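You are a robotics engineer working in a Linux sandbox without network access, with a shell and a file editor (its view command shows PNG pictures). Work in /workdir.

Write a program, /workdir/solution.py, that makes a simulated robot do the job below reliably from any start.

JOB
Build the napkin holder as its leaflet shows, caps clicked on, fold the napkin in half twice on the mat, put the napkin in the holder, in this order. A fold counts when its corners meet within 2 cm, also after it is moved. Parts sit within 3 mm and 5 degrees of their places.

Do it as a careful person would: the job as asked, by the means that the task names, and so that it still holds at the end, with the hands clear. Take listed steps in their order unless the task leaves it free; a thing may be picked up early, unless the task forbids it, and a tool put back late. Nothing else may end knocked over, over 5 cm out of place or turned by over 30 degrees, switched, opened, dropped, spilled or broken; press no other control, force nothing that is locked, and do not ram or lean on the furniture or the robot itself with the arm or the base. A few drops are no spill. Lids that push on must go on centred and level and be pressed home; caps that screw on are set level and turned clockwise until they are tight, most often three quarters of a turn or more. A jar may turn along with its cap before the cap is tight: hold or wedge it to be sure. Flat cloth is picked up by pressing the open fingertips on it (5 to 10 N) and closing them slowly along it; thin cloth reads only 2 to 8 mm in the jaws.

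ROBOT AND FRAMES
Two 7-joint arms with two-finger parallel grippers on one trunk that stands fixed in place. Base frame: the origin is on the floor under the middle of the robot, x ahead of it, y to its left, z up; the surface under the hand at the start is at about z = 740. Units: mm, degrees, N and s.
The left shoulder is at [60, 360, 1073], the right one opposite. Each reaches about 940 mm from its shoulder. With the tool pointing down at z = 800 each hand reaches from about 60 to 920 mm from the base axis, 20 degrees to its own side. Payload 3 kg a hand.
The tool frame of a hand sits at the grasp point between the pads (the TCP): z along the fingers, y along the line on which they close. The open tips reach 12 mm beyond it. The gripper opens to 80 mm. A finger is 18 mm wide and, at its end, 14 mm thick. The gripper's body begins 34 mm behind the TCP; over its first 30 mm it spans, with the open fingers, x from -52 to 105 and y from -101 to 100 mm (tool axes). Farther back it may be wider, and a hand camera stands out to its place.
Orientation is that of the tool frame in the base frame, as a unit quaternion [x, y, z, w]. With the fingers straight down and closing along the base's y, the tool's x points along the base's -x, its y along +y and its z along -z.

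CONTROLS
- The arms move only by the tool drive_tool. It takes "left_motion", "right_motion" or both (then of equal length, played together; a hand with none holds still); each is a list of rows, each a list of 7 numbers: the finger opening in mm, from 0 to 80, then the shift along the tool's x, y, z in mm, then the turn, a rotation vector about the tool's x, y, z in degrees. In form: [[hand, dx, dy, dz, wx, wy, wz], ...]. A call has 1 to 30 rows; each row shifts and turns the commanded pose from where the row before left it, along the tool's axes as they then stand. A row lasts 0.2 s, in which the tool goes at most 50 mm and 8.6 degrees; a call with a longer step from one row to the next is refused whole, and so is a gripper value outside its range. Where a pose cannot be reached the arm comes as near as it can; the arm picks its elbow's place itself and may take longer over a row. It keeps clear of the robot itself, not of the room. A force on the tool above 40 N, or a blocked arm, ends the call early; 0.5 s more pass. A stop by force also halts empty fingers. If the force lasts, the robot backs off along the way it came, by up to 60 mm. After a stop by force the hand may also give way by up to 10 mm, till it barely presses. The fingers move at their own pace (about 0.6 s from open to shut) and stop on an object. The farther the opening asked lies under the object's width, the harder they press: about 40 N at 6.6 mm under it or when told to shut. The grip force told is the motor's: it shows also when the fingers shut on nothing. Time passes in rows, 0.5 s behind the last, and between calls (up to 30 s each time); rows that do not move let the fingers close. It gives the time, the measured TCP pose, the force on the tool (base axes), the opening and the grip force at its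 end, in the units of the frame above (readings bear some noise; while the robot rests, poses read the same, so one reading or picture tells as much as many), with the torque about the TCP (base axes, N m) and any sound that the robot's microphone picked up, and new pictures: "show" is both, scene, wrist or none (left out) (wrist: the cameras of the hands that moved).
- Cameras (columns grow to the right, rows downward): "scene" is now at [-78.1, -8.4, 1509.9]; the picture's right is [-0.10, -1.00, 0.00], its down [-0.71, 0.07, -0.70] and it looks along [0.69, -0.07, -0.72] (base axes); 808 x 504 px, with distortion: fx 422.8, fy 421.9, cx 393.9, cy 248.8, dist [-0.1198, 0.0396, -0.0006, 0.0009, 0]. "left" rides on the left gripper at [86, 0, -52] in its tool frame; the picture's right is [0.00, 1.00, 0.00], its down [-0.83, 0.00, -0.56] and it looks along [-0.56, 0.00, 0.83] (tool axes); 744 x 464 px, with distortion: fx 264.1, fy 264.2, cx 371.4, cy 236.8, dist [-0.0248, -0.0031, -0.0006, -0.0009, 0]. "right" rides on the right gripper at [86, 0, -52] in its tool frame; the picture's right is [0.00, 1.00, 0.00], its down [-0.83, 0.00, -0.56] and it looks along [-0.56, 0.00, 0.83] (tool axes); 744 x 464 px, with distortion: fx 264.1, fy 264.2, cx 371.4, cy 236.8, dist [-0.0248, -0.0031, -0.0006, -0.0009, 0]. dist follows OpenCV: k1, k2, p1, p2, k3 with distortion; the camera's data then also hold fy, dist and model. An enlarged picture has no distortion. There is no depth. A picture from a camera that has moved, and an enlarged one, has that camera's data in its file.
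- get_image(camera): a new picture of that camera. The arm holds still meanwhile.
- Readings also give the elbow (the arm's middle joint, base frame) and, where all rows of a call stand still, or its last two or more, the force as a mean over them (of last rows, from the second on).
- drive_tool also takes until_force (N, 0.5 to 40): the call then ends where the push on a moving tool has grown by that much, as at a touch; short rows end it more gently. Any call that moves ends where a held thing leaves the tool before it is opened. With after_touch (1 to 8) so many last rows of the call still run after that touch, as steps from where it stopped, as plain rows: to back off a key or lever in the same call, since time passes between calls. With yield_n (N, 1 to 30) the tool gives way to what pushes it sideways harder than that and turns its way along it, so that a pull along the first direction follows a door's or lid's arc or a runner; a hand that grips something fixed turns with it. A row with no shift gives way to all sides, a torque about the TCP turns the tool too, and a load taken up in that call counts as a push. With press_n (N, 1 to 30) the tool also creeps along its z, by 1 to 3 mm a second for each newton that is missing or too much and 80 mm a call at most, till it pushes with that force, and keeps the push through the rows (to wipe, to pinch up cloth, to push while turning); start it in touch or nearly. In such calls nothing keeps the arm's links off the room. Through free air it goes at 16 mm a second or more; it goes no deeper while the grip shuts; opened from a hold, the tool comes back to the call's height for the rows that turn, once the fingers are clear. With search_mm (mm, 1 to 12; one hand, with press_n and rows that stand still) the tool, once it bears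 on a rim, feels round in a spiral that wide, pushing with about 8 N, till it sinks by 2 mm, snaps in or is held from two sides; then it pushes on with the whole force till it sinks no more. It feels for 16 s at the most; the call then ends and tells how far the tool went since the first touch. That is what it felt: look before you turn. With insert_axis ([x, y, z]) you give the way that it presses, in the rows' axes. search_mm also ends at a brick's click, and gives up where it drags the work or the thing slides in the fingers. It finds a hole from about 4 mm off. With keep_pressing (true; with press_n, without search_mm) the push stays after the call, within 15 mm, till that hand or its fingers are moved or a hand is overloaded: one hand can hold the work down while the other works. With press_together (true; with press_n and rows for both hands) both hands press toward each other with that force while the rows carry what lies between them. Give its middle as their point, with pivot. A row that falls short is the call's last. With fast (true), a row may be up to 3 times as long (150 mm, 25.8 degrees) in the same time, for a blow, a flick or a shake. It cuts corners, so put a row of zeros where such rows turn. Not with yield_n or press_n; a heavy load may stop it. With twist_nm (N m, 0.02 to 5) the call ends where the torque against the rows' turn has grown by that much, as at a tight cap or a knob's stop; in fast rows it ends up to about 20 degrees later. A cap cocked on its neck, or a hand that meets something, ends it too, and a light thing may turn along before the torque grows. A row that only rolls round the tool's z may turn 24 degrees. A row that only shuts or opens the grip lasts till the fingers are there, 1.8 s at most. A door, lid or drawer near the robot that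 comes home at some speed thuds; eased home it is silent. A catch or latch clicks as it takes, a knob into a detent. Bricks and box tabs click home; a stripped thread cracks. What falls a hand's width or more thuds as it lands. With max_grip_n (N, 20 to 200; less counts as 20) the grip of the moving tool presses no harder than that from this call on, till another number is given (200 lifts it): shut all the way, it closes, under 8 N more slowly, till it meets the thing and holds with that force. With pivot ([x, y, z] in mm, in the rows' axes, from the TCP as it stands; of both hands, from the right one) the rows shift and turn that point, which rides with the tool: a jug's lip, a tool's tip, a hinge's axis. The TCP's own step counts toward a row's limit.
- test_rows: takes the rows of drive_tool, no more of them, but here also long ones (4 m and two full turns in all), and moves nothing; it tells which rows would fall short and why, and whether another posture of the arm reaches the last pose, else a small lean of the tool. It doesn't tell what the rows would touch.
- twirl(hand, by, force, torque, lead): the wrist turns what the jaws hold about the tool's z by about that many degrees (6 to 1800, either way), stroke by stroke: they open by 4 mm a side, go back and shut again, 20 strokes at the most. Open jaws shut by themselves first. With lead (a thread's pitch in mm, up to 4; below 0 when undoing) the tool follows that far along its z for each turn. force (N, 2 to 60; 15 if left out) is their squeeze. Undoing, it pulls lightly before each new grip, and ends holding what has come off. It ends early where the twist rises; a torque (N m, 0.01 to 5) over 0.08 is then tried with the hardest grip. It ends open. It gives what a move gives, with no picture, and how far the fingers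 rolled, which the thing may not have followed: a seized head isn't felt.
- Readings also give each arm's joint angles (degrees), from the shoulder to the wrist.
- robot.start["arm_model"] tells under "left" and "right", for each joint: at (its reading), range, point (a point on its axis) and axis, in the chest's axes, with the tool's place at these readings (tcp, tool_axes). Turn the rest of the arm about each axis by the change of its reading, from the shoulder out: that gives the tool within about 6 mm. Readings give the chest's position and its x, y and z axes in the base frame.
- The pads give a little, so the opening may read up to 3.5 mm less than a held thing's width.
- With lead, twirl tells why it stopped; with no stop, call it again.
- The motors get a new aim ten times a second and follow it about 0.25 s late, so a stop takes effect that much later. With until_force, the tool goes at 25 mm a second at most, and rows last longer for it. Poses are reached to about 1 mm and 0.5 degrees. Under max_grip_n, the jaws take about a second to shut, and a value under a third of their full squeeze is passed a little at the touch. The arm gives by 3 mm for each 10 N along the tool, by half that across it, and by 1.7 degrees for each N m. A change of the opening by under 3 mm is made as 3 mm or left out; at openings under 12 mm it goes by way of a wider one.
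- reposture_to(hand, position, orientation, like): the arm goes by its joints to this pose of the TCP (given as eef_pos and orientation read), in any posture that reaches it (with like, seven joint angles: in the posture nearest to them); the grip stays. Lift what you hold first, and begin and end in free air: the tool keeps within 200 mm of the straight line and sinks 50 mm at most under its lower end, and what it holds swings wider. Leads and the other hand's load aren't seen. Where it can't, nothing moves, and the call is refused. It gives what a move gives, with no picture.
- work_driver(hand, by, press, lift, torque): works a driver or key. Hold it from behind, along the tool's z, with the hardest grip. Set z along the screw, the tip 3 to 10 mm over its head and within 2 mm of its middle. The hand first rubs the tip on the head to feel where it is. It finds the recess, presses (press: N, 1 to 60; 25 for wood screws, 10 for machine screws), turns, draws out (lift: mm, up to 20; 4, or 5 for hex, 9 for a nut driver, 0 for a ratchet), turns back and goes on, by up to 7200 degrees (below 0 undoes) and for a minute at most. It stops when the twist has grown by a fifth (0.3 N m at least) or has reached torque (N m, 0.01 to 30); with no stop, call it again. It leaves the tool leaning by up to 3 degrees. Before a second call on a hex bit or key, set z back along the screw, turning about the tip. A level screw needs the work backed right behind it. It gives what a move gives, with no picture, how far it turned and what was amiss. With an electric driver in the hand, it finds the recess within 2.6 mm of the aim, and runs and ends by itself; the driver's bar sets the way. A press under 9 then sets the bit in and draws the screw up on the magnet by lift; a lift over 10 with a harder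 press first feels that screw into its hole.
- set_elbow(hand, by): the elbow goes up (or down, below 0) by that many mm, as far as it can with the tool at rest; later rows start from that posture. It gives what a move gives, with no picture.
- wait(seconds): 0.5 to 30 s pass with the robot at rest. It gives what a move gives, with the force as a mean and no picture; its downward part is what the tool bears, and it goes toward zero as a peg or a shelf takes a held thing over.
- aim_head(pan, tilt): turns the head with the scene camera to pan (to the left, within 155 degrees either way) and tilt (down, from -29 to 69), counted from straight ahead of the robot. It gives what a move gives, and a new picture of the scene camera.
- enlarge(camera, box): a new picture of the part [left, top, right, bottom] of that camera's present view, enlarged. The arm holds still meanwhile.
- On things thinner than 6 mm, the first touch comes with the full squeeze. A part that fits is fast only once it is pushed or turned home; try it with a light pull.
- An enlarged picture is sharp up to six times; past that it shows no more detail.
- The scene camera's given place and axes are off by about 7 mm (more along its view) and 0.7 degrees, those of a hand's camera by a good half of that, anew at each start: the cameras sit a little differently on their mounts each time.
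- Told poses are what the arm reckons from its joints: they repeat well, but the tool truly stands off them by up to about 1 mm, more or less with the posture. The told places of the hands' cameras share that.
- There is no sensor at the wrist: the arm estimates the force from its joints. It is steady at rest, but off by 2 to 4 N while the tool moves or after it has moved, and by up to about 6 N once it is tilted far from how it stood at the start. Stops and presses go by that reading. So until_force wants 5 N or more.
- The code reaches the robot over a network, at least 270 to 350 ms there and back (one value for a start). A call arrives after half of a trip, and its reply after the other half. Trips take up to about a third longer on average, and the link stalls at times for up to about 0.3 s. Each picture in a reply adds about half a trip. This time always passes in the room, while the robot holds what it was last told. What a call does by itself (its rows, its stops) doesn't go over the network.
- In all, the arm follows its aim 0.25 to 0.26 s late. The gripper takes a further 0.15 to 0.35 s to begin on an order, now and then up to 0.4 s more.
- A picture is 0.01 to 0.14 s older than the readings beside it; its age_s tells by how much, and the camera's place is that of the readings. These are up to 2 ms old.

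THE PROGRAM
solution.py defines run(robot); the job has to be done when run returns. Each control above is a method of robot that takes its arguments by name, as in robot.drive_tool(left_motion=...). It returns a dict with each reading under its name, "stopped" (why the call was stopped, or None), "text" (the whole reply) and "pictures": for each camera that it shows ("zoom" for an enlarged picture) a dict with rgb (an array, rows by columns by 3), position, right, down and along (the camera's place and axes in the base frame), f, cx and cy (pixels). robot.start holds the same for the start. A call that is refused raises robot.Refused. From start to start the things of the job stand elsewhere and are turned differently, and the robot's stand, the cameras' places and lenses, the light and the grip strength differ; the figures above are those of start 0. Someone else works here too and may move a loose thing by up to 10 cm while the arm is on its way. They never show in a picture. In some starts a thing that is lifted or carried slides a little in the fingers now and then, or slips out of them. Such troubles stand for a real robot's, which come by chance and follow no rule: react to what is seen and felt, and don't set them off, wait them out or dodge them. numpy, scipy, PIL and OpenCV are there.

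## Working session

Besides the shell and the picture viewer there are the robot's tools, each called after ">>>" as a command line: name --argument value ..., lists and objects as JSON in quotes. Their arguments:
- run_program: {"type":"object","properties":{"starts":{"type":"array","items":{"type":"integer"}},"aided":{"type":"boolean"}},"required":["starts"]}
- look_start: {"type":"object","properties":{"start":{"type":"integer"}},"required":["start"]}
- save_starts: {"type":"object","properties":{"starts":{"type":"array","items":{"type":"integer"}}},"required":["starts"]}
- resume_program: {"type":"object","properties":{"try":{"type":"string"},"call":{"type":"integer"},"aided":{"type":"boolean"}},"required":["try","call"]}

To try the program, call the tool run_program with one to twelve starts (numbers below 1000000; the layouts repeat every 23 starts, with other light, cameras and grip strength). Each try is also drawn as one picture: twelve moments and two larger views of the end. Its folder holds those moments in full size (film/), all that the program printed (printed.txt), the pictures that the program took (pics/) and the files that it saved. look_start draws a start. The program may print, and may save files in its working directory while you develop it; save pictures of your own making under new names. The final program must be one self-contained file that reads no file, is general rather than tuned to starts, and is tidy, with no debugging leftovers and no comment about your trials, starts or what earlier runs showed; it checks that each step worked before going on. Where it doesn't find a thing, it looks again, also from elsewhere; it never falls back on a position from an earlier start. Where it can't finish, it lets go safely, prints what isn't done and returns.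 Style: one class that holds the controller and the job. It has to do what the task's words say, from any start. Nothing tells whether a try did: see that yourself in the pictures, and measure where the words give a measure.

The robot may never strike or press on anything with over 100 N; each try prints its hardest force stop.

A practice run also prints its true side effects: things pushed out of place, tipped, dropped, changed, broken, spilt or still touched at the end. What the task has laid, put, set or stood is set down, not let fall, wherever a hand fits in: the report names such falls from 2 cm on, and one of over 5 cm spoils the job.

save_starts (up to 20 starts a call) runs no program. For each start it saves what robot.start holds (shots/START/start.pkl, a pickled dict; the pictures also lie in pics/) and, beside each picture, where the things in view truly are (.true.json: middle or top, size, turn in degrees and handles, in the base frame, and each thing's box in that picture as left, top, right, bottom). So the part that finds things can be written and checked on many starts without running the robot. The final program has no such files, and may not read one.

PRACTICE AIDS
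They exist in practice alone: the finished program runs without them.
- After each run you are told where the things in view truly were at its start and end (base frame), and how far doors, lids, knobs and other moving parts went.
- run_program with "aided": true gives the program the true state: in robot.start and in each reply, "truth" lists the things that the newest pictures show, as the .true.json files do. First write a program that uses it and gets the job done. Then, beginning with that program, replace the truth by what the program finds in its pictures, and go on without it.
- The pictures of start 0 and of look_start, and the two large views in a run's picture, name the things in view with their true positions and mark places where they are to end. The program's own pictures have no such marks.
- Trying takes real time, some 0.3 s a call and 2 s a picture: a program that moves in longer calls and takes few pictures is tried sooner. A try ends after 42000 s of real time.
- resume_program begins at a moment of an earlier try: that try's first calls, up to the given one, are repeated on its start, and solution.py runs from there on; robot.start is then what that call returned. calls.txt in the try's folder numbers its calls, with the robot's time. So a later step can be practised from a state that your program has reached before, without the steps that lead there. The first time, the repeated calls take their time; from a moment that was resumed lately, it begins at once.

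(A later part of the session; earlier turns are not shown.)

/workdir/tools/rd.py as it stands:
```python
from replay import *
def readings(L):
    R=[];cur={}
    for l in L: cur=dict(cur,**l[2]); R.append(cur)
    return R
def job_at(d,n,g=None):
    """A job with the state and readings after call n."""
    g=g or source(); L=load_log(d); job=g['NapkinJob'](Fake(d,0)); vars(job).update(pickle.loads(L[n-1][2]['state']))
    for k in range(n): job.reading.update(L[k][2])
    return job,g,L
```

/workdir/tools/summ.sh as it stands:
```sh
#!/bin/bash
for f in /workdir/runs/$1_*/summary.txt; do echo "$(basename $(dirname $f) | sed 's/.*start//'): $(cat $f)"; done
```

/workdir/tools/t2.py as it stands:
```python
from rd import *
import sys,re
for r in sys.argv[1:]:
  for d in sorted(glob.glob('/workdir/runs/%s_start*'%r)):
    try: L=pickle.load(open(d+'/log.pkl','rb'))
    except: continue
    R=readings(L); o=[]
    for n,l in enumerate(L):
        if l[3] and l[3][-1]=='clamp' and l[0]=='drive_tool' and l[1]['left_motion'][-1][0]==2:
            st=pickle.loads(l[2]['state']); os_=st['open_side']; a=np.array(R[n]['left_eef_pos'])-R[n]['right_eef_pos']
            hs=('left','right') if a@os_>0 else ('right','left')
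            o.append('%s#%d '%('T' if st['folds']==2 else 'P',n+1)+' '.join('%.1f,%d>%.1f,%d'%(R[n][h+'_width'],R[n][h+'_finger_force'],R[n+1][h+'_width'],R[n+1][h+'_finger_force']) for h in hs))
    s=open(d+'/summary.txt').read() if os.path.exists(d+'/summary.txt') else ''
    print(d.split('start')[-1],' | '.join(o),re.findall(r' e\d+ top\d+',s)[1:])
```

>>> run_program --starts '[299,300,301,302,303,304,305,306,307,308,309,311]' --aided true

```text
start 299: the program ran to its end; ended at 1146 s after 506 calls; force stops 0; side effects: none; picture: runs/203_start299/film.png
truly, at the start (base frame, mm): holder middle [559.0, -224.0, 768.0], turned -90.0 degrees; snowflake panel middle [542.0, -397.0, 764.0], turned -5.0 degrees; lettered panel middle [539.0, -433.0, 764.0], turned -5.0 degrees; snowflake panel middle [536.0, -469.0, 764.0], turned -5.0 degrees; lettered panel middle [533.0, -505.0, 764.0], turned -5.0 degrees; snow cap middle [799.0, -342.0, 750.0], turned -120.0 degrees; snow cap middle [808.0, -161.0, 750.0], turned -72.0 degrees; snow cap middle [744.0, -293.0, 750.0], turned -70.0 degrees; snow cap middle [723.0, -125.0, 750.0], turned 54.0 degrees; napkin middle [725.0, 181.0, 741.0], its own corners [[540.0, 328.0, 741.0], [576.0, -4.0, 741.0], [910.0, 40.0, 741.0], [874.0, 356.0, 741.0]], 98% lying open; mat top [710.0, 110.0, 740.0], turned 90.0 degrees; holder top [559.0, -224.0, 748.0], turned 90.0 degrees; panel rest middle [538.0, -451.0, 748.0], turned -95.0 degrees
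truly, at the end (base frame, mm): holder middle [552.0, -234.0, 768.0], turned -89.0 degrees; snowflake panel middle [553.0, -345.0, 768.0], turned 1.0 degrees; lettered panel middle [441.0, -235.0, 768.0], turned 91.0 degrees; snowflake panel middle [551.0, -124.0, 768.0], turned 1.0 degrees; lettered panel middle [662.0, -233.0, 768.0], turned 91.0 degrees; snow cap middle [441.0, -125.0, 798.0], turned -91.0 degrees; snow cap middle [443.0, -345.0, 798.0], turned 17.0 degrees; snow cap middle [663.0, -343.0, 798.0], turned -71.0 degrees; snow cap middle [661.0, -124.0, 798.0], turned 54.0 degrees; napkin middle [526.0, -223.0, 754.0], its own corners [[611.0, -127.0, 750.0], [567.0, -169.0, 748.0], [603.0, -168.0, 749.0], [608.0, -127.0, 748.0]], 28% lying open; mat top [710.0, 110.0, 740.0], turned 90.0 degrees; holder top [552.0, -234.0, 748.0], turned 91.0 degrees; star ornament pack middle [550.0, 610.0, 778.0], turned -90.0 degrees; snowflake ornament pack middle [650.0, 610.0, 778.0], turned -84.0 degrees; panel rest middle [538.0, -450.0, 748.0], turned -94.0 degrees; penguin ornament pack middle [750.0, 610.0, 778.0], turned -87.0 degrees
the ridge doesn't hold all the layers
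the ridge doesn't hold all the layers
the ridge doesn't hold all the layers
the ridge doesn't hold all the layers
the jaws don't hold all the layers
the jaws don't hold all the layers
Done.
calls 506 time 1146

start 300: the program ran to its end; ended at 803 s after 357 calls; force stops 0; side effects: none; picture: runs/203_start300/film.png
truly, at the start (base frame, mm): holder middle [623.0, 6.0, 768.0], turned -85.0 degrees; snowflake panel middle [591.0, -191.0, 764.0], turned -7.0 degrees; lettered panel middle [587.0, -227.0, 764.0], turned -7.0 degrees; snowflake panel middle [582.0, -263.0, 764.0], turned -7.0 degrees; lettered panel middle [578.0, -298.0, 764.0], turned -7.0 degrees; snow cap middle [791.0, -140.0, 750.0], turned -171.0 degrees; snow cap middle [801.0, 12.0, 750.0], turned -178.0 degrees; snow cap middle [788.0, -35.0, 750.0], turned -100.0 degrees; snow cap middle [792.0, -245.0, 750.0], turned 100.0 degrees; napkin middle [692.0, 366.0, 741.0], its own corners [[490.0, 489.0, 741.0], [566.0, 165.0, 741.0], [892.0, 248.0, 741.0], [818.0, 559.0, 741.0]], 98% lying open; mat top [710.0, 360.0, 740.0], turned 90.0 degrees; holder top [623.0, 6.0, 748.0], turned 95.0 degrees; panel rest middle [585.0, -245.0, 748.0], turned -97.0 degrees; long snowflake arm middle [585.0, -372.0, 746.0], turned -3.0 degrees; long snowflake arm middle [585.0, -438.0, 746.0], turned 1.0 degrees; long snowflake arm middle [735.0, -372.0, 746.0], turned 3.0 degrees
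truly, at the end (base frame, mm): holder middle [620.0, 3.0, 768.0], turned -85.0 degrees; snowflake panel middle [611.0, 113.0, 768.0], turned 5.0 degrees; lettered panel middle [730.0, 13.0, 768.0], turned 95.0 degrees; snowflake panel middle [630.0, -106.0, 768.0], turned 5.0 degrees; lettered panel middle [511.0, -6.0, 768.0], turned 95.0 degrees; snow cap middle [520.0, -116.0, 798.0], turned -141.0 degrees; snow cap middle [501.0, 103.0, 798.0], turned -148.0 degrees; snow cap middle [740.0, -96.0, 798.0], turned -78.0 degrees; snow cap middle [720.0, 123.0, 799.0], turned 129.0 degrees; napkin middle [622.0, 4.0, 750.0], its own corners [[698.0, 90.0, 752.0], [690.0, 91.0, 749.0], [694.0, 92.0, 750.0], [695.0, 86.0, 751.0]], 26% lying open; mat top [710.0, 360.0, 740.0], turned 90.0 degrees; holder top [620.0, 3.0, 748.0], turned 95.0 degrees; star ornament pack middle [550.0, 860.0, 778.0], turned -90.0 degrees; snowflake ornament pack middle [650.0, 860.0, 778.0], turned -84.0 degrees; panel rest middle [585.0, -242.0, 748.0], turned -97.0 degrees; penguin ornament pack middle [750.0, 860.0, 778.0], turned -87.0 degrees
Done.
calls 357 time 802

start 301: the program ran to its end; ended at 887 s after 427 calls; force stops 0; side effects: none; picture: runs/203_start301/film.png
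truly, at the start (base frame, mm): holder middle [652.0, -169.0, 768.0], turned -93.0 degrees; snowflake panel middle [558.0, -382.0, 764.0], turned 32.0 degrees; lettered panel middle [577.0, -412.0, 764.0], turned 32.0 degrees; snowflake panel middle [596.0, -442.0, 764.0], turned 32.0 degrees; lettered panel middle [616.0, -473.0, 764.0], turned 32.0 degrees; snow cap middle [818.0, -60.0, 750.0], turned 67.0 degrees; snow cap middle [816.0, -185.0, 750.0], turned -79.0 degrees; snow cap middle [755.0, -360.0, 750.0], turned 159.0 degrees; snow cap middle [797.0, -477.0, 750.0], turned 21.0 degrees; napkin middle [695.0, 201.0, 741.0], its own corners [[529.0, 369.0, 741.0], [525.0, 36.0, 741.0], [861.0, 38.0, 741.0], [864.0, 357.0, 741.0]], 98% lying open; mat top [710.0, 160.0, 740.0], turned 90.0 degrees; holder top [652.0, -169.0, 748.0], turned 87.0 degrees; panel rest middle [587.0, -427.0, 748.0], turned -58.0 degrees; long snowflake arm middle [585.0, -572.0, 746.0], turned -3.0 degrees; long snowflake arm middle [735.0, -572.0, 746.0], turned 3.0 degrees; long snowflake arm middle [585.0, -638.0, 746.0], turned 1.0 degrees
truly, at the end (base frame, mm): holder middle [647.0, -175.0, 768.0], turned -93.0 degrees; snowflake panel middle [642.0, -285.0, 768.0], turned -3.0 degrees; lettered panel middle [537.0, -169.0, 768.0], turned 87.0 degrees; snowflake panel middle [653.0, -65.0, 768.0], turned -3.0 degrees; lettered panel middle [757.0, -181.0, 768.0], turned 87.0 degrees; snow cap middle [532.0, -279.0, 798.0], turned 46.0 degrees; snow cap middle [763.0, -71.0, 799.0], turned -62.0 degrees; snow cap middle [751.0, -291.0, 798.0], turned 28.0 degrees; snow cap middle [543.0, -59.0, 798.0], turned 61.0 degrees; napkin middle [643.0, -173.0, 751.0],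 its own corners [[731.0, -94.0, 750.0], [701.0, -90.0, 749.0], [725.0, -97.0, 749.0], [725.0, -94.0, 750.0]], 26% lying open; mat top [710.0, 160.0, 740.0], turned 90.0 degrees; holder top [647.0, -175.0, 748.0], turned 87.0 degrees; star ornament pack middle [550.0, 660.0, 778.0], turned -90.0 degrees; snowflake ornament pack middle [650.0, 660.0, 778.0], turned -84.0 degrees; panel rest middle [587.0, -428.0, 748.0], turned -56.0 degrees; penguin ornament pack middle [750.0, 660.0, 778.0], turned -87.0 degrees
the part can't be lined up with the holder
the ridge doesn't hold all the layers
the ridge doesn't hold all the layers
Done.
calls 427 time 887

start 302: the program ran to its end; ended at 1103 s after 464 calls; force stops 0; side effects: none; picture: runs/203_start302/film.png
truly, at the start (base frame, mm): holder middle [586.0, 24.0, 768.0], turned -92.0 degrees; snowflake panel middle [652.0, -188.0, 764.0], turned -30.0 degrees; lettered panel middle [634.0, -219.0, 764.0], turned -30.0 degrees; snowflake panel middle [616.0, -250.0, 764.0], turned -30.0 degrees; lettered panel middle [598.0, -282.0, 764.0], turned -30.0 degrees; snow cap middle [815.0, 125.0, 750.0], turned 83.0 degrees; snow cap middle [769.0, 58.0, 750.0], turned -125.0 degrees; snow cap middle [773.0, -55.0, 750.0], turned 3.0 degrees; snow cap middle [790.0, -113.0, 750.0], turned 80.0 degrees; napkin middle [710.0, 361.0, 741.0], its own corners [[525.0, 508.0, 741.0], [560.0, 177.0, 741.0], [894.0, 219.0, 741.0], [859.0, 536.0, 741.0]], 98% lying open; mat top [710.0, 360.0, 740.0], turned 90.0 degrees; holder top [586.0, 24.0, 748.0], turned 88.0 degrees; panel rest middle [625.0, -235.0, 748.0], turned -120.0 degrees; long snowflake arm middle [585.0, -372.0, 746.0],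 turned -3.0 degrees; long snowflake arm middle [585.0, -438.0, 746.0], turned 1.0 degrees; long snowflake arm middle [735.0, -372.0, 746.0], turned 3.0 degrees
truly, at the end (base frame, mm): holder middle [585.0, 22.0, 768.0], turned -92.0 degrees; snowflake panel middle [589.0, 132.0, 768.0], turned -2.0 degrees; lettered panel middle [695.0, 17.0, 768.0], turned 88.0 degrees; snowflake panel middle [581.0, -87.0, 768.0], turned -2.0 degrees; lettered panel middle [475.0, 26.0, 768.0], turned 88.0 degrees; snow cap middle [699.0, 128.0, 798.0], turned -169.0 degrees; snow cap middle [479.0, 136.0, 799.0], turned 24.0 degrees; snow cap middle [470.0, -83.0, 798.0], turned -129.0 degrees; snow cap middle [691.0, -92.0, 799.0], turned 79.0 degrees; napkin middle [572.0, 0.0, 760.0], its own corners [[657.0, 69.0, 749.0], [627.0, 101.0, 749.0], [606.0, 3.0, 748.0], [655.0, -18.0, 750.0]], 24% lying open; mat top [710.0, 360.0, 740.0], turned 90.0 degrees; holder top [585.0, 22.0, 748.0], turned 88.0 degrees; star ornament pack middle [550.0, 860.0, 778.0], turned -90.0 degrees; snowflake ornament pack middle [650.0, 860.0, 778.0], turned -84.0 degrees; panel rest middle [626.0, -234.0, 748.0], turned -120.0 degrees; penguin ornament pack middle [750.0, 860.0, 778.0], turned -87.0 degrees
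the napkin's lower layer doesn't rise
the jaws don't hold all the layers
the jaws don't hold all the layers
Done.
calls 464 time 1103

start 303: the program ran to its end; ended at 785 s after 362 calls; force stops 0; side effects: none; picture: runs/203_start303/film.png
truly, at the start (base frame, mm): holder middle [528.0, -69.0, 768.0], turned -97.0 degrees; snowflake panel middle [598.0, -237.0, 764.0], turned -1.0 degrees; lettered panel middle [597.0, -273.0, 764.0], turned -1.0 degrees; snowflake panel middle [597.0, -309.0, 764.0], turned -1.0 degrees; lettered panel middle [596.0, -345.0, 764.0], turned -1.0 degrees; snow cap middle [792.0, 12.0, 750.0], turned 35.0 degrees; snow cap middle [771.0, -329.0, 750.0], turned -46.0 degrees; snow cap middle [730.0, 7.0, 750.0], turned 44.0 degrees; snow cap middle [717.0, -163.0, 750.0], turned -54.0 degrees; napkin middle [737.0, 259.0, 741.0], its own corners [[557.0, 412.0, 741.0], [582.0, 80.0, 741.0], [917.0, 112.0, 741.0], [892.0, 430.0, 741.0]], 97% lying open; mat top [710.0, 260.0, 740.0], turned 90.0 degrees; holder top [528.0, -69.0, 748.0], turned 83.0 degrees; panel rest middle [597.0, -291.0, 748.0], turned -91.0 degrees; long snowflake arm middle [585.0, -472.0, 746.0], turned -3.0 degrees; long snowflake arm middle [585.0, -538.0, 746.0], turned 1.0 degrees; long snowflake arm middle [735.0, -472.0, 746.0], turned 3.0 degrees
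truly, at the end (base frame, mm): holder middle [522.0, -74.0, 768.0], turned -96.0 degrees; snowflake panel middle [533.0, 36.0, 768.0], turned -6.0 degrees; lettered panel middle [632.0, -85.0, 768.0], turned 84.0 degrees; snowflake panel middle [511.0, -184.0, 768.0], turned -6.0 degrees; lettered panel middle [413.0, -63.0, 768.0], turned 84.0 degrees; snow cap middle [643.0, 24.0, 798.0], turned 35.0 degrees; snow cap middle [424.0, 47.0, 799.0], turned 4.0 degrees; snow cap middle [402.0, -172.0, 798.0], turned 125.0 degrees; snow cap middle [621.0, -195.0, 798.0], turned -40.0 degrees; napkin middle [525.0, -68.0, 750.0], its own corners [[615.0, 4.0, 751.0], [609.0, 6.0, 749.0], [613.0, 4.0, 749.0], [612.0, 0.0, 750.0]], 26% lying open; mat top [710.0, 260.0, 740.0], turned 90.0 degrees; holder top [522.0, -74.0, 748.0], turned 84.0 degrees; star ornament pack middle [550.0, 760.0, 778.0], turned -90.0 degrees; snowflake ornament pack middle [650.0, 760.0, 778.0], turned -84.0 degrees; panel rest middle [597.0, -292.0, 748.0], turned -91.0 degrees; penguin ornament pack middle [750.0, 760.0, 778.0], turned -87.0 degrees
the jaws missed the part
Done.
calls 362 time 784

start 304: the program ran to its end; ended at 470 s after 235 calls; force stops 0; side effects: none; picture: runs/203_start304/film.png
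truly, at the start (base frame, mm): holder middle [647.0, -97.0, 768.0], turned -84.0 degrees; snowflake panel middle [649.0, -290.0, 764.0], turned -9.0 degrees; lettered panel middle [643.0, -326.0, 764.0], turned -9.0 degrees; snowflake panel middle [638.0, -361.0, 764.0], turned -9.0 degrees; lettered panel middle [632.0, -397.0, 764.0], turned -9.0 degrees; snow cap middle [814.0, -24.0, 750.0], turned -109.0 degrees; snow cap middle [816.0, 42.0, 750.0], turned -106.0 degrees; snow cap middle [813.0, -125.0, 750.0], turned -93.0 degrees; snow cap middle [798.0, -356.0, 750.0], turned 149.0 degrees; napkin middle [652.0, 278.0, 741.0], its own corners [[496.0, 456.0, 741.0], [472.0, 123.0, 741.0], [808.0, 105.0, 741.0], [831.0, 424.0, 741.0]], 98% lying open; mat top [710.0, 260.0, 740.0], turned 90.0 degrees; holder top [647.0, -97.0, 748.0], turned 96.0 degrees; panel rest middle [640.0, -344.0, 748.0], turned -99.0 degrees; long snowflake arm middle [585.0, -472.0, 746.0], turned -3.0 degrees; long snowflake arm middle [585.0, -538.0, 746.0], turned 1.0 degrees; long snowflake arm middle [735.0, -472.0, 746.0], turned 3.0 degrees
truly, at the end (base frame, mm): holder middle [641.0, -104.0, 768.0], turned -83.0 degrees; snowflake panel middle [629.0, 5.0, 768.0], turned 7.0 degrees; lettered panel middle [751.0, -92.0, 768.0], turned 97.0 degrees; snowflake panel middle [654.0, -214.0, 768.0], turned 7.0 degrees; lettered panel middle [532.0, -117.0, 768.0], turned 96.0 degrees; snow cap middle [520.0, -8.0, 798.0], turned -77.0 degrees; snow cap middle [545.0, -226.0, 798.0], turned -160.0 degrees; snow cap middle [813.0, -125.0, 750.0], turned -93.0 degrees; snow cap middle [798.0, -356.0, 750.0], turned 149.0 degrees; napkin middle [652.0, 278.0, 741.0],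 its own corners [[496.0, 456.0, 741.0], [472.0, 123.0, 741.0], [808.0, 105.0, 741.0], [831.0, 424.0, 741.0]], 98% lying open; mat top [710.0, 260.0, 740.0], turned 90.0 degrees; holder top [641.0, -104.0, 748.0], turned 97.0 degrees; star ornament pack middle [550.0, 760.0, 778.0], turned -90.0 degrees; snowflake ornament pack middle [650.0, 760.0, 778.0], turned -84.0 degrees; panel rest middle [641.0, -341.0, 748.0], turned -99.0 degrees; penguin ornament pack middle [750.0, 760.0, 778.0], turned -87.0 degrees
no cap can be brought to a post
no cap can be brought to a post
no cap can be brought to a post
no cap can be brought to a post
no cap can be brought to a post
no cap can be brought to a post
no cap can be brought to a post
no cap can be brought to a post
no cap can be brought to a post
no cap can be brought to a post
no cap can be brought to a post
no cap can be brought to a post
no cap can be brought to a post
no cap can be brought to a post
no cap can be brought to a post
no cap can be brought to a post
no cap can be brought to a post
no cap can be brought to a post
no cap can be brought to a post
no cap can be brought to a post
a step failed again and again
Not done: 2 cap(s) to click on, 2 fold(s) to make, 1 napkin to lay in the holder.
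calls 235 time 470

start 305: the program ran to its end; ended at 782 s after 351 calls; force stops 0; side effects: none; picture: runs/203_start305/film.png
truly, at the start (base frame, mm): holder middle [620.0, -95.0, 768.0], turned -79.0 degrees; snowflake panel middle [640.0, -294.0, 764.0], turned 8.0 degrees; lettered panel middle [645.0, -330.0, 764.0], turned 8.0 degrees; snowflake panel middle [650.0, -365.0, 764.0], turned 8.0 degrees; lettered panel middle [655.0, -401.0, 764.0], turned 8.0 degrees; snow cap middle [802.0, 19.0, 750.0], turned 141.0 degrees; snow cap middle [805.0, -55.0, 750.0], turned -75.0 degrees; snow cap middle [803.0, -266.0, 750.0], turned 5.0 degrees; snow cap middle [802.0, -130.0, 750.0], turned -2.0 degrees; napkin middle [712.0, 324.0, 741.0], its own corners [[501.0, 430.0, 741.0], [603.0, 114.0, 741.0], [921.0, 223.0, 741.0], [823.0, 526.0, 741.0]], 98% lying open; mat top [710.0, 260.0, 740.0], turned 90.0 degrees; holder top [620.0, -95.0, 748.0], turned 101.0 degrees; panel rest middle [647.0, -347.0, 748.0], turned -82.0 degrees; long snowflake arm middle [585.0, -472.0, 746.0], turned -3.0 degrees; long snowflake arm middle [585.0, -538.0, 746.0], turned 1.0 degrees; long snowflake arm middle [735.0, -472.0, 746.0], turned 3.0 degrees
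truly, at the end (base frame, mm): holder middle [618.0, -107.0, 768.0], turned -80.0 degrees; snowflake panel middle [636.0, -215.0, 768.0], turned 10.0 degrees; lettered panel middle [509.0, -125.0, 768.0], turned 100.0 degrees; snowflake panel middle [598.0, 2.0, 768.0], turned 10.0 degrees; lettered panel middle [726.0, -88.0, 768.0], turned 100.0 degrees; snow cap middle [491.0, -17.0, 799.0], turned -80.0 degrees; snow cap middle [528.0, -234.0, 798.0], turned 114.0 degrees; snow cap middle [708.0, 20.0, 798.0], turned 36.0 degrees; snow cap middle [744.0, -197.0, 798.0], turned -3.0 degrees; napkin middle [618.0, -107.0, 750.0], its own corners [[686.0, -14.0, 751.0], [676.0, -14.0, 749.0], [684.0, -16.0, 749.0], [682.0, -15.0, 750.0]], 26% lying open; mat top [710.0, 260.0, 740.0], turned 90.0 degrees; holder top [618.0, -107.0, 748.0], turned 100.0 degrees; star ornament pack middle [550.0, 760.0, 778.0], turned -90.0 degrees; snowflake ornament pack middle [650.0, 760.0, 778.0], turned -84.0 degrees; panel rest middle [647.0, -346.0, 748.0], turned -82.0 degrees; penguin ornament pack middle [750.0, 760.0, 778.0], turned -87.0 degrees
Done.
calls 351 time 782

start 306: the program ran to its end; ended at 1105 s after 489 calls; force stops 0; side effects: none; picture: runs/203_start306/film.png
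truly, at the start (base frame, mm): holder middle [559.0, -68.0, 768.0], turned -177.0 degrees; snowflake panel middle [578.0, -290.0, 764.0], turned -8.0 degrees; lettered panel middle [573.0, -326.0, 764.0], turned -8.0 degrees; snowflake panel middle [568.0, -362.0, 764.0], turned -8.0 degrees; lettered panel middle [563.0, -397.0, 764.0], turned -8.0 degrees; snow cap middle [795.0, -30.0, 750.0], turned -82.0 degrees; snow cap middle [732.0, -6.0, 750.0], turned 103.0 degrees; snow cap middle [762.0, 37.0, 750.0], turned -117.0 degrees; snow cap middle [811.0, 38.0, 750.0], turned -51.0 degrees; napkin middle [687.0, 306.0, 741.0], its own corners [[485.0, 430.0, 741.0], [561.0, 105.0, 741.0], [887.0, 188.0, 741.0], [814.0, 498.0, 741.0]], 98% lying open; mat top [710.0, 260.0, 740.0], turned 90.0 degrees; holder top [559.0, -68.0, 748.0], turned 3.0 degrees; panel rest middle [571.0, -344.0, 748.0], turned -98.0 degrees; long snowflake arm middle [585.0, -472.0, 746.0], turned -3.0 degrees; long snowflake arm middle [735.0, -472.0, 746.0], turned 3.0 degrees; long snowflake arm middle [585.0, -538.0, 746.0], turned 1.0 degrees
truly, at the end (base frame, mm): holder middle [550.0, -80.0, 768.0], turned -175.0 degrees; snowflake panel middle [660.0, -70.0, 768.0], turned 95.0 degrees; lettered panel middle [542.0, 30.0, 768.0], turned 5.0 degrees; snowflake panel middle [441.0, -89.0, 768.0], turned 95.0 degrees; lettered panel middle [559.0, -189.0, 768.0], turned 5.0 degrees; snow cap middle [651.0, 39.0, 799.0], turned -82.0 degrees; snow cap middle [432.0, 21.0, 798.0], turned 144.0 degrees; snow cap middle [450.0, -199.0, 799.0], turned -126.0 degrees; snow cap middle [669.0, -180.0, 798.0], turned 19.0 degrees; napkin middle [551.0, -80.0, 751.0], its own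 corners [[630.0, 5.0, 750.0], [614.0, 8.0, 749.0], [625.0, 4.0, 750.0], [624.0, 5.0, 750.0]], 26% lying open; mat top [710.0, 260.0, 740.0], turned 90.0 degrees; holder top [550.0, -80.0, 748.0], turned 5.0 degrees; star ornament pack middle [550.0, 760.0, 778.0], turned -90.0 degrees; snowflake ornament pack middle [650.0, 760.0, 778.0], turned -84.0 degrees; panel rest middle [571.0, -344.0, 748.0], turned -98.0 degrees; penguin ornament pack middle [750.0, 760.0, 778.0], turned -87.0 degrees
a move was stopped: stopped in row 10 (right hand): the held thing left the tool; the commanded pose is now the measured one
a move was stopped: stopped in row 5 (left hand): the held thing left the tool; the commanded pose is now the measured one
the cap isn't turned as it seemed to be
the hands can't get at the fallen cap
the cap isn't turned as it seemed to be
the hands can't get at the fallen cap
the cap isn't turned as it seemed to be
the hands can't get at the fallen cap
the cap isn't turned as it seemed to be
the cap isn't where it was
the cap isn't turned as it seemed to be
Done.
calls 489 time 1104

start 307: the program ran to its end; ended at 680 s after 316 calls; force stops 0; side effects: none; picture: runs/203_start307/film.png
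truly, at the start (base frame, mm): holder middle [596.0, -195.0, 768.0], turned -90.0 degrees; snowflake panel middle [600.0, -393.0, 764.0], turned -19.0 degrees; lettered panel middle [588.0, -427.0, 764.0], turned -19.0 degrees; snowflake panel middle [576.0, -461.0, 764.0], turned -19.0 degrees; lettered panel middle [564.0, -495.0, 764.0], turned -19.0 degrees; snow cap middle [749.0, -299.0, 750.0], turned 10.0 degrees; snow cap middle [773.0, -105.0, 750.0], turned -121.0 degrees; snow cap middle [774.0, -236.0, 750.0], turned 73.0 degrees; snow cap middle [799.0, -289.0, 750.0], turned -128.0 degrees; napkin middle [737.0, 172.0, 741.0], its own corners [[557.0, 326.0, 741.0], [581.0, -7.0, 741.0], [916.0, 24.0, 741.0], [893.0, 342.0, 741.0]], 98% lying open; mat top [710.0, 160.0, 740.0], turned 90.0 degrees; holder top [596.0, -195.0, 748.0], turned 90.0 degrees; panel rest middle [582.0, -444.0, 748.0], turned -109.0 degrees; long snowflake arm middle [585.0, -572.0, 746.0], turned -3.0 degrees; long snowflake arm middle [735.0, -572.0, 746.0], turned 3.0 degrees; long snowflake arm middle [585.0, -638.0, 746.0], turned 1.0 degrees
truly, at the end (base frame, mm): holder middle [592.0, -203.0, 768.0], turned -89.0 degrees; snowflake panel middle [591.0, -93.0, 768.0], turned 1.0 degrees; lettered panel middle [703.0, -202.0, 768.0], turned 91.0 degrees; snowflake panel middle [594.0, -313.0, 768.0], turned 1.0 degrees; lettered panel middle [482.0, -204.0, 768.0], turned 91.0 degrees; snow cap middle [701.0, -92.0, 798.0], turned 31.0 degrees; snow cap middle [483.0, -314.0, 798.0], turned -121.0 degrees; snow cap middle [704.0, -312.0, 799.0], turned 63.0 degrees; snow cap middle [481.0, -94.0, 798.0], turned -88.0 degrees; napkin middle [588.0, -203.0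, 751.0], its own corners [[674.0, -120.0, 749.0], [643.0, -116.0, 749.0], [664.0, -122.0, 749.0], [667.0, -121.0, 749.0]], 26% lying open; mat top [710.0, 160.0, 740.0], turned 90.0 degrees; holder top [592.0, -203.0, 748.0], turned 91.0 degrees; star ornament pack middle [550.0, 660.0, 778.0], turned -90.0 degrees; snowflake ornament pack middle [650.0, 660.0, 778.0], turned -84.0 degrees; panel rest middle [581.0, -445.0, 748.0], turned -109.0 degrees; penguin ornament pack middle [750.0, 660.0, 778.0], turned -87.0 degrees
Done.
calls 316 time 680

start 308: the program ran to its end; ended at 716 s after 313 calls; force stops 0; side effects: none; picture: runs/203_start308/film.png
truly, at the start (base frame, mm): holder middle [611.0, -67.0, 768.0], turned -87.0 degrees; snowflake panel middle [548.0, -257.0, 764.0], turned -15.0 degrees; lettered panel middle [539.0, -291.0, 764.0], turned -15.0 degrees; snowflake panel middle [529.0, -326.0, 764.0], turned -15.0 degrees; lettered panel middle [520.0, -361.0, 764.0], turned -15.0 degrees; snow cap middle [804.0, -19.0, 750.0], turned -10.0 degrees; snow cap middle [751.0, -239.0, 750.0], turned -178.0 degrees; snow cap middle [758.0, -348.0, 750.0], turned -11.0 degrees; snow cap middle [810.0, -213.0, 750.0], turned -101.0 degrees; napkin middle [733.0, 290.0, 741.0], its own corners [[572.0, 464.0, 741.0], [558.0, 131.0, 741.0], [894.0, 123.0, 741.0], [907.0, 442.0, 741.0]], 97% lying open; mat top [710.0, 260.0, 740.0], turned 90.0 degrees; holder top [611.0, -67.0, 748.0], turned 93.0 degrees; panel rest middle [534.0, -309.0, 748.0], turned -105.0 degrees; long snowflake arm middle [585.0, -472.0, 746.0], turned -3.0 degrees; long snowflake arm middle [735.0, -472.0, 746.0], turned 3.0 degrees; long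 snowflake arm middle [585.0, -538.0, 746.0], turned 1.0 degrees
truly, at the end (base frame, mm): holder middle [607.0, -76.0, 768.0], turned -87.0 degrees; snowflake panel middle [601.0, 34.0, 768.0], turned 3.0 degrees; lettered panel middle [717.0, -71.0, 768.0], turned 93.0 degrees; snowflake panel middle [612.0, -187.0, 768.0], turned 3.0 degrees; lettered panel middle [497.0, -81.0, 768.0], turned 93.0 degrees; snow cap middle [503.0, -191.0, 799.0], turned 179.0 degrees; snow cap middle [492.0, 28.0, 798.0], turned -99.0 degrees; snow cap middle [722.0, -181.0, 798.0], turned 9.0 degrees; snow cap middle [712.0, 39.0, 799.0], turned -81.0 degrees; napkin middle [605.0, -80.0, 751.0], its own corners [[687.0, 5.0, 750.0], [675.0, 1.0, 749.0], [681.0, -1.0, 749.0], [680.0, 3.0, 750.0]], 26% lying open; mat top [710.0, 260.0, 740.0], turned 90.0 degrees; holder top [607.0, -76.0, 748.0], turned 93.0 degrees; star ornament pack middle [550.0, 760.0, 778.0], turned -90.0 degrees; snowflake ornament pack middle [650.0, 760.0, 778.0], turned -84.0 degrees; panel rest middle [534.0, -308.0, 748.0], turned -105.0 degrees; penguin ornament pack middle [750.0, 760.0, 778.0], turned -87.0 degrees
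Done.
calls 313 time 716

start 309: the program ran to its end; ended at 900 s after 428 calls; force stops 0; side effects: none; picture: runs/203_start309/film.png
truly, at the start (base frame, mm): holder middle [558.0, -74.0, 768.0], turned -87.0 degrees; snowflake panel middle [550.0, -252.0, 764.0], turned 3.0 degrees; lettered panel middle [552.0, -288.0, 764.0], turned 3.0 degrees; snowflake panel middle [554.0, -324.0, 764.0], turned 3.0 degrees; lettered panel middle [556.0, -360.0, 764.0], turned 3.0 degrees; snow cap middle [742.0, 35.0, 750.0], turned -73.0 degrees; snow cap middle [716.0, -7.0, 750.0], turned 178.0 degrees; snow cap middle [741.0, -176.0, 750.0], turned -119.0 degrees; snow cap middle [799.0, -136.0, 750.0], turned -112.0 degrees; napkin middle [735.0, 314.0, 741.0], its own corners [[553.0, 465.0, 741.0], [582.0, 132.0, 741.0], [917.0, 169.0, 741.0], [888.0, 487.0, 741.0]], 98% lying open; mat top [710.0, 260.0, 740.0], turned 90.0 degrees; holder top [558.0, -74.0, 748.0], turned 93.0 degrees; panel rest middle [553.0, -306.0, 748.0], turned -87.0 degrees; long snowflake arm middle [585.0, -472.0, 746.0], turned -3.0 degrees; long snowflake arm middle [585.0, -538.0, 746.0], turned 1.0 degrees; long snowflake arm middle [735.0, -472.0, 746.0], turned 3.0 degrees
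truly, at the end (base frame, mm): holder middle [555.0, -80.0, 768.0], turned -86.0 degrees; snowflake panel middle [547.0, 30.0, 768.0], turned 4.0 degrees; lettered panel middle [665.0, -72.0, 768.0], turned 94.0 degrees; snowflake panel middle [562.0, -189.0, 768.0], turned 4.0 degrees; lettered panel middle [445.0, -88.0, 768.0], turned 94.0 degrees; snow cap middle [657.0, 38.0, 798.0], turned 41.0 degrees; snow cap middle [437.0, 22.0, 799.0], turned -143.0 degrees; snow cap middle [453.0, -197.0, 798.0], turned -119.0 degrees; snow cap middle [672.0, -182.0, 798.0], turned -72.0 degrees; napkin middle [556.0, -78.0, 750.0], its own corners [[632.0, 9.0, 751.0], [626.0, 7.0, 749.0], [631.0, 6.0, 749.0], [630.0, 4.0, 750.0]], 26% lying open; mat top [710.0, 260.0, 740.0], turned 90.0 degrees; holder top [555.0, -80.0, 748.0], turned 94.0 degrees; star ornament pack middle [550.0, 760.0, 778.0], turned -90.0 degrees; snowflake ornament pack middle [650.0, 760.0, 778.0], turned -84.0 degrees; panel rest middle [553.0, -306.0, 748.0], turned -88.0 degrees; penguin ornament pack middle [750.0, 760.0, 778.0], turned -87.0 degrees
a move was stopped: stopped in row 5 (right hand): the held thing left the tool; the commanded pose is now the measured one
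the ridge doesn't hold all the layers
the ridge doesn't hold all the layers
the ridge doesn't hold all the layers
Done.
calls 428 time 899

start 311: the program ran to its end; ended at 702 s after 318 calls; force stops 0; side effects: none; picture: runs/203_start311/film.png
truly, at the start (base frame, mm): holder middle [615.0, -285.0, 768.0], turned 86.0 degrees; snowflake panel middle [530.0, -481.0, 764.0], turned -18.0 degrees; lettered panel middle [519.0, -516.0, 764.0], turned -18.0 degrees; snowflake panel middle [509.0, -550.0, 764.0], turned -18.0 degrees; lettered panel middle [498.0, -584.0, 764.0], turned -18.0 degrees; snow cap middle [782.0, -181.0, 750.0], turned -86.0 degrees; snow cap middle [780.0, -228.0, 750.0], turned -61.0 degrees; snow cap middle [799.0, -310.0, 750.0], turned -96.0 degrees; snow cap middle [798.0, -431.0, 750.0], turned 54.0 degrees; napkin middle [750.0, 99.0, 741.0], its own corners [[564.0, 245.0, 741.0], [601.0, -86.0, 741.0], [935.0, -42.0, 741.0], [899.0, 275.0, 741.0]], 98% lying open; mat top [710.0, 60.0, 740.0], turned 90.0 degrees; holder top [615.0, -285.0, 748.0], turned -94.0 degrees; panel rest middle [514.0, -533.0, 748.0], turned -108.0 degrees; long snowflake arm middle [585.0, -672.0, 746.0], turned -3.0 degrees; long snowflake arm middle [585.0, -738.0, 746.0], turned 1.0 degrees; long snowflake arm middle [735.0, -672.0, 746.0], turned 3.0 degrees
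truly, at the end (base frame, mm): holder middle [613.0, -289.0, 768.0], turned 87.0 degrees; snowflake panel middle [608.0, -400.0, 768.0], turned -3.0 degrees; lettered panel middle [503.0, -284.0, 768.0], turned 87.0 degrees; snowflake panel middle [619.0, -179.0, 768.0], turned -3.0 degrees; lettered panel middle [724.0, -295.0, 768.0], turned 87.0 degrees; snow cap middle [509.0, -174.0, 798.0], turned -90.0 degrees; snow cap middle [498.0, -394.0, 799.0], turned -11.0 degrees; snow cap middle [729.0, -185.0, 798.0], turned -88.0 degrees; snow cap middle [717.0, -405.0, 798.0], turned 43.0 degrees; napkin middle [616.0, -289.0, 750.0], its own corners [[705.0, -214.0, 750.0], [689.0, -210.0, 749.0], [701.0, -215.0, 749.0], [699.0, -216.0, 750.0]], 26% lying open; mat top [710.0, 60.0, 740.0], turned 90.0 degrees; holder top [613.0, -289.0, 748.0], turned -93.0 degrees; star ornament pack middle [550.0, 560.0, 778.0], turned -90.0 degrees; snowflake ornament pack middle [650.0, 560.0, 778.0], turned -84.0 degrees; panel rest middle [514.0, -531.0, 748.0], turned -108.0 degrees; penguin ornament pack middle [750.0, 560.0, 778.0], turned -87.0 degrees
Done.
calls 318 time 701
```

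```bash
cd /workdir; tools/summ.sh 203 | sed 's/peg[0-9]* //g; s/clk[0-9]* //g; s/caps\[[^]]*\] panels\[\]//; s/\(!no cap can be brought to a post#[0-9]* \)\{2,\}/!nocap.. /'; cd tools; python t2.py 203 | cut -c1-600
```

```text
299: !panel has shifted in fingers#47 BUILT@201 drag pinch@226 2.0,38/2.0,37 LAID[-1,y-29] z19 e338 top8 x[151,151,147,147] | see(1.00 172x331x168x336) drag arch54 !ridge doesn't hold all layers#282 arch20 !ridge doesn't hold all layers#312 arch38 !ridge doesn't hold all layers#341 arch44 !ridge doesn't hold all layers#371 arch44 pinch@383 4.3,11/2.6,38 H[165,164,169,165] LAID[-1,y0] z19 e17 top16 x[144,154,154,148] | see(0.99 181x172x167x177) -7 -7 !jaws don't hold all layers#440 -8 -10 -9 !jaws don't hold all layers#468 -12 -13 -12 take@472 3.3,7/2.3,2 H[167,145,165,161] LAID[1,y0] z19 e60 top44 x[131,87,123,128] | 
300: !panel doesn't go into its slots#56 BUILT@219 drag pinch@246 1.9,33/1.9,33 LAID[-1,y0] z19 e338 top12 x[152,150,144,148] | see(0.99 339x172x327x167) drag drag arch70 pinch@294 4.3,12/3.7,11 H[164,165,167,165] LAID[1,y-20] z19 e13 top16 x[153,140,147,149] | see(1.00 163x168x165x169) 6 5 take@325 4.3,15/2.5,32 H[166,170,171,168] LAID[1,y5] z19 e8 top23 x[155,147,151,152] | 
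301: !part can't be lined up with holder#221 BUILT@254 pinch@270 2.4,5/2.1,21 LAID[-1,y-20] z19 e338 top10 x[152,151,148,150] | see(0.99 170x325x168x337) drag arch56 !ridge doesn't hold all layers#327 arch36 !ridge doesn't hold all layers#357 arch54 pinch@369 4.8,9/4.6,7 H[165,165,168,165] LAID[-1,y0] z19 e10 top17 x[144,154,152,146] | see(1.00 169x177x169x175) -12 -10 take@399 4.8,8/4.6,8 H[169,165,172,168] LAID[1,y-2] z19 e30 top31 x[151,121,145,145] | 
302: BUILT@197 drag pinch@226 2.0,37/2.3,8 LAID[-1,y-10] z19 e337 top10 x[152,148,145,148] | see(0.96 167x330x170x336) drag drag arch0 !napkin's lower layer doesn't rise#280 arch38 pinch@293 4.4,10/4.2,11 H[156,165,169,160] LAID[1,y-10] z19 e38 top20 x[151,142,152,148] | see(0.92 169x200x172x164) -7 take@320 3.7,12/2.2,36 H[164,174,176,166] -8 take@345 4.3,11/3.4,5 H[148,167,167,162] -10 !jaws don't hold all layers#398 -10 7 !jaws don't hold all layers#430 -10 take@434 2.3,3/3.4,6 H[148,185,184,185] LAID[1,y-2] z19 e122 top46 x[140,109,92,142] | 
303: !panel doesn't go into its slots#50 !jaws missed part#181 BUILT@236 drag pinch@262 2.0,29/2.0,29 LAID[-1,y-40] z19 e337 top11 x[151,153,149,146] | see(1.00 172x330x169x336) drag arch72 pinch@302 4.8,8/4.4,7 H[165,165,168,165] LAID[1,y-20] z19 e13 top16 x[155,142,148,149] | see(1.00 164x169x166x171) -6 take@333 4.9,8/4.4,7 H[166,170,172,169] LAID[1,y-5] z19 e6 top22 x[154,148,152,152] | 
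304: !nocap.. !a step failed again and again#232 
305: BUILT@223 drag pinch@251 2.3,8/2.3,9 LAID[-1,y-20] z19 e337 top12 x[152,152,147,149] | see(1.00 175x329x164x336) drag arch60 pinch@291 4.3,11/4.0,9 H[165,165,168,165] LAID[-1,y0] z19 e10 top15 x[148,158,158,152] | see(1.00 167x177x169x175) -11 -9 take@322 4.5,11/4.2,10 H[170,166,170,166] LAID[1,y9] z19 e10 top24 x[154,144,151,149] | 
306: !row 10 (right hand): held thing le#47 stray@75([0,-1,3] tilt89/90) STOOD@101 !row 5 (left hand): held thing left#247 !cap isn't turned as it seemed to b#255 !hands can't get at fallen cap#256 !cap isn't turned as it seemed to b#262 !hands can't get at fallen cap#263 !cap isn't turned as it seemed to b#269 !hands can't get at fallen cap#270 !cap isn't turned as it seemed to b#276 !cap isn't where it was#296 !cap isn't turned as it seemed to b#315 BUILT@364 drag pinch@389 2.7,2/2.4,9 LAID[-1,y-29] z19 e338 top11 x[152,152,149,149] | see(1.00 173x331x165x336) drag arch48 pinch@430 4.9,9/4.1,8 H[165,165,168,165] LAID[-1,y-10] z19 e11 top17 x[143,154,153,149] | see(1.00 177x169x177x168) -12 -9 take@459 4.6,11/4.1,9 H[169,164,169,164] LAID[1,y4] z19 e16 top25 x[156,140,151,150] | 
307: BUILT@193 drag pinch@219 2.1,29/2.1,28 LAID[-1,y-20] z19 e338 top12 x[152,152,148,148] | see(0.99 175x329x165x338) drag arch51 pinch@257 4.3,8/4.0,6 H[166,165,168,166] LAID[-1,y0] z19 e8 top15 x[148,156,156,150] | see(1.00 170x176x169x178) -10 -10 take@287 4.3,8/3.8,10 H[170,166,170,166] LAID[1,y0] z19 e31 top33 x[152,121,142,145] | 
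308: BUILT@188 drag pinch@216 2.0,42/2.0,42 LAID[-1,y-20] z19 e338 top13 x[152,152,148,147] | see(1.00 173x332x171x336) drag arch41 pinch@256 4.3,13/2.3,41 H[166,164,169,165] LAID[-1,y0] z19 e10 top16 x[144,154,152,146] | see(1.00 168x176x168x177) -11 -11 take@285 4.3,13/3.8,10 H[170,166,169,165] LAID[1,y2] z19 e12 top28 x[154,142,148,147] | 
309: !row 5 (right hand): held thing lef#49 BUILT@207 drag pinch@234 2.4,10/2.4,8 LAID[-1,y-29] z19 e337 top8 x[151,152,150,148] | see(1.00 170x330x169x336) drag arch49 !ridge doesn't hold all layers#294 arch45 !ridge doesn't hold all layers#324 arch37 !ridge doesn't hold all layers#354 arch31 pinch@367 4.5,10/3.8,10 H[166,165,168,165] LAID[1,y-20] z19 e14 top16 x[155,141,149,149] | see(1.00 164x168x165x169) take@398 4.5,11/3.8,10 H[165,169,171,168] LAID[1,y3] z19 e6 top22 x[153,147,152,151] | 
311: BUILT@194 drag pinch@220 2.2,21/2.8,4 LAID[-1,y-20] z19 e337 top10 x[151,153,150,146] | see(0.99 170x329x168x336) drag arch63 pinch@257 5.0,6/4.3,4 H[166,166,169,166] LAID[-1,y0] z19 e8 top16 x[146,154,152,148] | see(1.00 169x176x169x177) -8 -9 take@287 5.0,8/4.3,5 H[160,156,167,161] LAID[1,y-3] z19 e16 top25 x[157,141,153,151] | 
299 P#277 4.6,12>29.4,0 2.0,5>30.0,0 | P#307 4.6,10>29.4,0 2.3,0>30.4,0 | P#336 4.3,13>30.4,0 2.6,3>30.4,0 | P#366 4.3,12>30.4,0 2.0,4>30.0,0 | P#395 4.3,11>4.3,11 5.6,18>2.6,38 | T#431 4.3,12>42.2,0 3.0,7>41.9,0 | T#435 11.2,29>42.2,0 2.3,38>42.2,0 | T#439 3.6,7>41.6,0 2.3,4>42.2,0 | T#459 3.3,6>42.2,0 2.0,4>41.9,0 | T#463 10.9,29>41.9,0 2.3,1>42.2,0 | T#467 3.3,5>42.2,0 2.0,2>42.2,0 | T#487 3.3,5>42.2,0 2.3,6>42.2,0 | T#491 3.3,8>3.3,7 2.3,2>2.3,2 [' e17 top16', ' e60 top44']
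300 P#306 4.3,13>4.3,12 2.5,32>3.7,11 | T#341 4.3,15>4.3,15 2.5,33>2.5,32 [' e13 top16', ' e8 top23']
301 P#322 4.8,8>29.8,0 2.4,0>30.4,0 | P#350 4.5,8>4.5,8 5.7,12>2.9,2 | P#381 4.8,9>4.8,9 4.6,7>4.6,7 | T#412 4.8,8>4.8,8 4.6,7>4.6,8 [' e10 top17', ' e30 top31']
302 P#305 4.4,11>4.4,10 4.2,12>4.2,11 | T#332 3.8,13>3.7,12 2.2,36>2.2,36 | T#357 4.7,10>4.7,10 2.2,36>3.1,5 | T#363 4.4,12>4.3,11 2.2,37>3.4,5 | T#389 2.3,7>42.2,0 3.5,9>42.5,0 | T#393 2.4,3>42.4,0 3.6,9>41.6,0 | T#397 2.4,2>42.4,0 3.6,9>41.6,0 | T#421 2.5,1>42.5,0 4.0,9>42.0,0 | T#425 2.3,3>42.2,0 3.6,6>41.6,0 | T#429 2.3,2>42.2,0 3.7,6>41.8,0 | T#447 2.3,3>2.3,3 3.5,6>3.4,6 [' e38 top20', ' e122 top46']
303 P#314 4.8,8>4.8,8 4.4,7>4.4,7 | T#346 4.9,9>4.9,8 4.4,7>4.4,7 [' e13 top16', ' e6 top22']
304  []
305 P#303 4.3,11>4.3,11 4.0,9>4.0,9 | T#336 4.5,12>4.5,11 4.2,10>4.2,10 [' e10 top15', ' e10 top24']
306 P#441 4.9,10>4.9,9 4.1,9>4.1,8 | T#474 4.6,11>4.6,11 4.1,9>4.1,9 [' e11 top17', ' e16 top25']
307 P#269 4.3,8>4.3,8 3.9,6>4.0,6 | T#301 4.3,9>4.3,8 3.8,10>3.8,10 [' e8 top15', ' e31 top33']
308 P#268 4.3,13>4.3,13 2.3,42>2.3,41 | T#298 4.3,13>4.3,13 3.8,10>3.8,10 [' e10 top16', ' e12 top28']
309 P#289 4.5,11>29.4,0 2.1,2>30.1,0 | P#319 4.5,11>29.7,0 2.1,2>30.1,0 | P#349 4.5,10>29.7,0 2.8,3>29.7,0 | P#379 4.5,10>4.5,10 3.8,10>3.8,10 | T#412 4.5,11>4.5,11 3.8,9>3.8,10 [' e14 top16', ' e6 top22']
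311 P#269 5.0,6>5.0,6 4.3,4>4.3,4 | T#302 5.0,7>5.0,8 4.3,5>4.3,5 [' e8 top16', ' e16 top25']
```

```bash
cd /workdir && cat dev/s2.py; for f in runs/201_*/summary.txt; do echo $f | sed 's/.*start//; s/.summary.txt//' | tr '\n' ' '; tr '\n' ' ' < $f | sed 's/.*BUILT//' | grep -o 'LAID\[[^]]*\]\|take@[0-9]* [^ ]* H[^ ]*\| S [^S]\{0,60\}e[0-9]*' | cut -c1-60 | tr '\n' ' '; echo; done
```

```text
OVER = ((215, 190), (185, 160), (165, 125), (145, 90))
HP = dict(
 H=OVER + ((125, 64), (90, 50), (55, 42), (34, 22)) + DRAG,
 F=OVER + ((125, 60), (105, 36), (85, 22), (65, 16)) + DRAG,
 M=((210, 190), (175, 165), (140, 120), (115, 75), (100, 40), (80, 26), (50, 22)) + DRAG,
 T=((205, 182), (150, 172), (110, 140), (75, 90), (55, 45), (34, 22)) + DRAG,
 S=((158, 180), (152, 162), (110, 146), (78, 120), (45, 84), (18, 46), (2, 22), (-14, 16), (-17, 19)))
def trials(job, names, rounds):
    lay = job.lay_cloth
    def lay2(grip, half, release, way, path):
        if job.folds < 2: return lay(grip, half, release, way, path)
        low = path[-2][1]; job.move_pair([(grip, 0, 110), (grip, 0, 255)], half, step=15, tolerance=6); start = release @ frame((way * 215, 0, 0))
        motions = slide(grip[:3, 3], at(start[:3, 3] - grip[:3, 3], 0), wrap(yaw_of(start) - yaw_of(grip)))
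        job.move_pair([(m @ grip, 0, 255) for m in motions[1:]], half, step=18); Z = corners(job, release); job.dev.append('\n   way%d z%d hang%s' % (way, low, I(255 - Z[:, 2])))
        order = [names[(k + my_start()) % len(names)] for k in range(len(names) * rounds)]
        for k, name in enumerate(order):
            st = [(release, way * a, max(z, low)) for a, z in HP[name]]
            job.move_pair([(release, way * 30, 110), (release, way * 80, 235), (release, st[0][1], 235)] * (k > 0) + st[:1], half, step=18); job.hold_still(HANDS, 3)
            job.move_pair(st[1:-3], half, step=12); job.move_pair(st[-3:], half, step=6)
            job.look('left'); Z = corners(job, release, ('right', 'left', 'scene')); job.dev.append('%s%d/%d' % (name, spread(Z), job.top)); note('LAY', name, spread(Z), job.top, I(Z))
        return lay(release, half, release, way, path)
    job.lay_cloth = lay2
def main(job):
    watch2(job); b = job.build
    def build(): b(); job.dev.append('BUILT@%d' % len(_LOG))
    job.build = build; trials(job, list(HP), 3)
    try: job.run()
    finally:
        try:
            for dx, dy in ((-60, 0), (-60, -100), (40, 0)):
                job.travel({'right': within_reach('right', tool(at(job.holder[:3, 3], 930) + (dx, dy, 0), 0))}); job.look('right')
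        finally: open('summary.txt', 'w').write(' '.join(x for x in job.dev if x).replace(', ', ','))
207 LAID[-1,y-29] LAID[-1,y0] 
208 LAID[-1,y-10] LAID[1,y-20] take@325 4.5,13/2.5,39 H[166,170,170,166] LAID[1,y4] 
209 LAID[-1,y-20] LAID[-1,y0] take@263 4.7,9/2.8,3 H[157,156,165,159] LAID[1,y-1] 
210 LAID[-1,y-10] LAID[1,y-10] take@330 4.8,11/4.1,9 H[165,169,171,168] LAID[1,y0] 
211 LAID[-1,y-29] LAID[1,y-20] take@417 4.3,17/2.5,34 H[166,166,168,164] LAID[1,y-7] 
212 LAID[-1,y-20] LAID[-1,y0] take@309 4.3,14/2.2,4 H[166,162,168,163] LAID[1,y5] 
215 LAID[-1,y-20] LAID[-1,y0] take@305 4.2,12/3.6,13 H[162,158,166,161] LAID[1,y0] 
217 LAID[-1,y-29] LAID[-1,y0] take@315 4.9,10/4.1,6 H[167,163,168,165] LAID[1,y2] 
220 LAID[-1,y-20] LAID[-1,y-20] take@285 4.2,14/4.2,9 H[169,165,169,165] LAID[1,y3] 
222 LAID[-1,y-10] LAID[1,y-20] take@317 4.5,13/4.0,10 H[166,169,170,168] LAID[1,y2] 
227 LAID[-1,y-10] LAID[1,y-20] take@353 4.7,14/3.4,18 H[166,170,171,167] LAID[1,y1] 
229 
```

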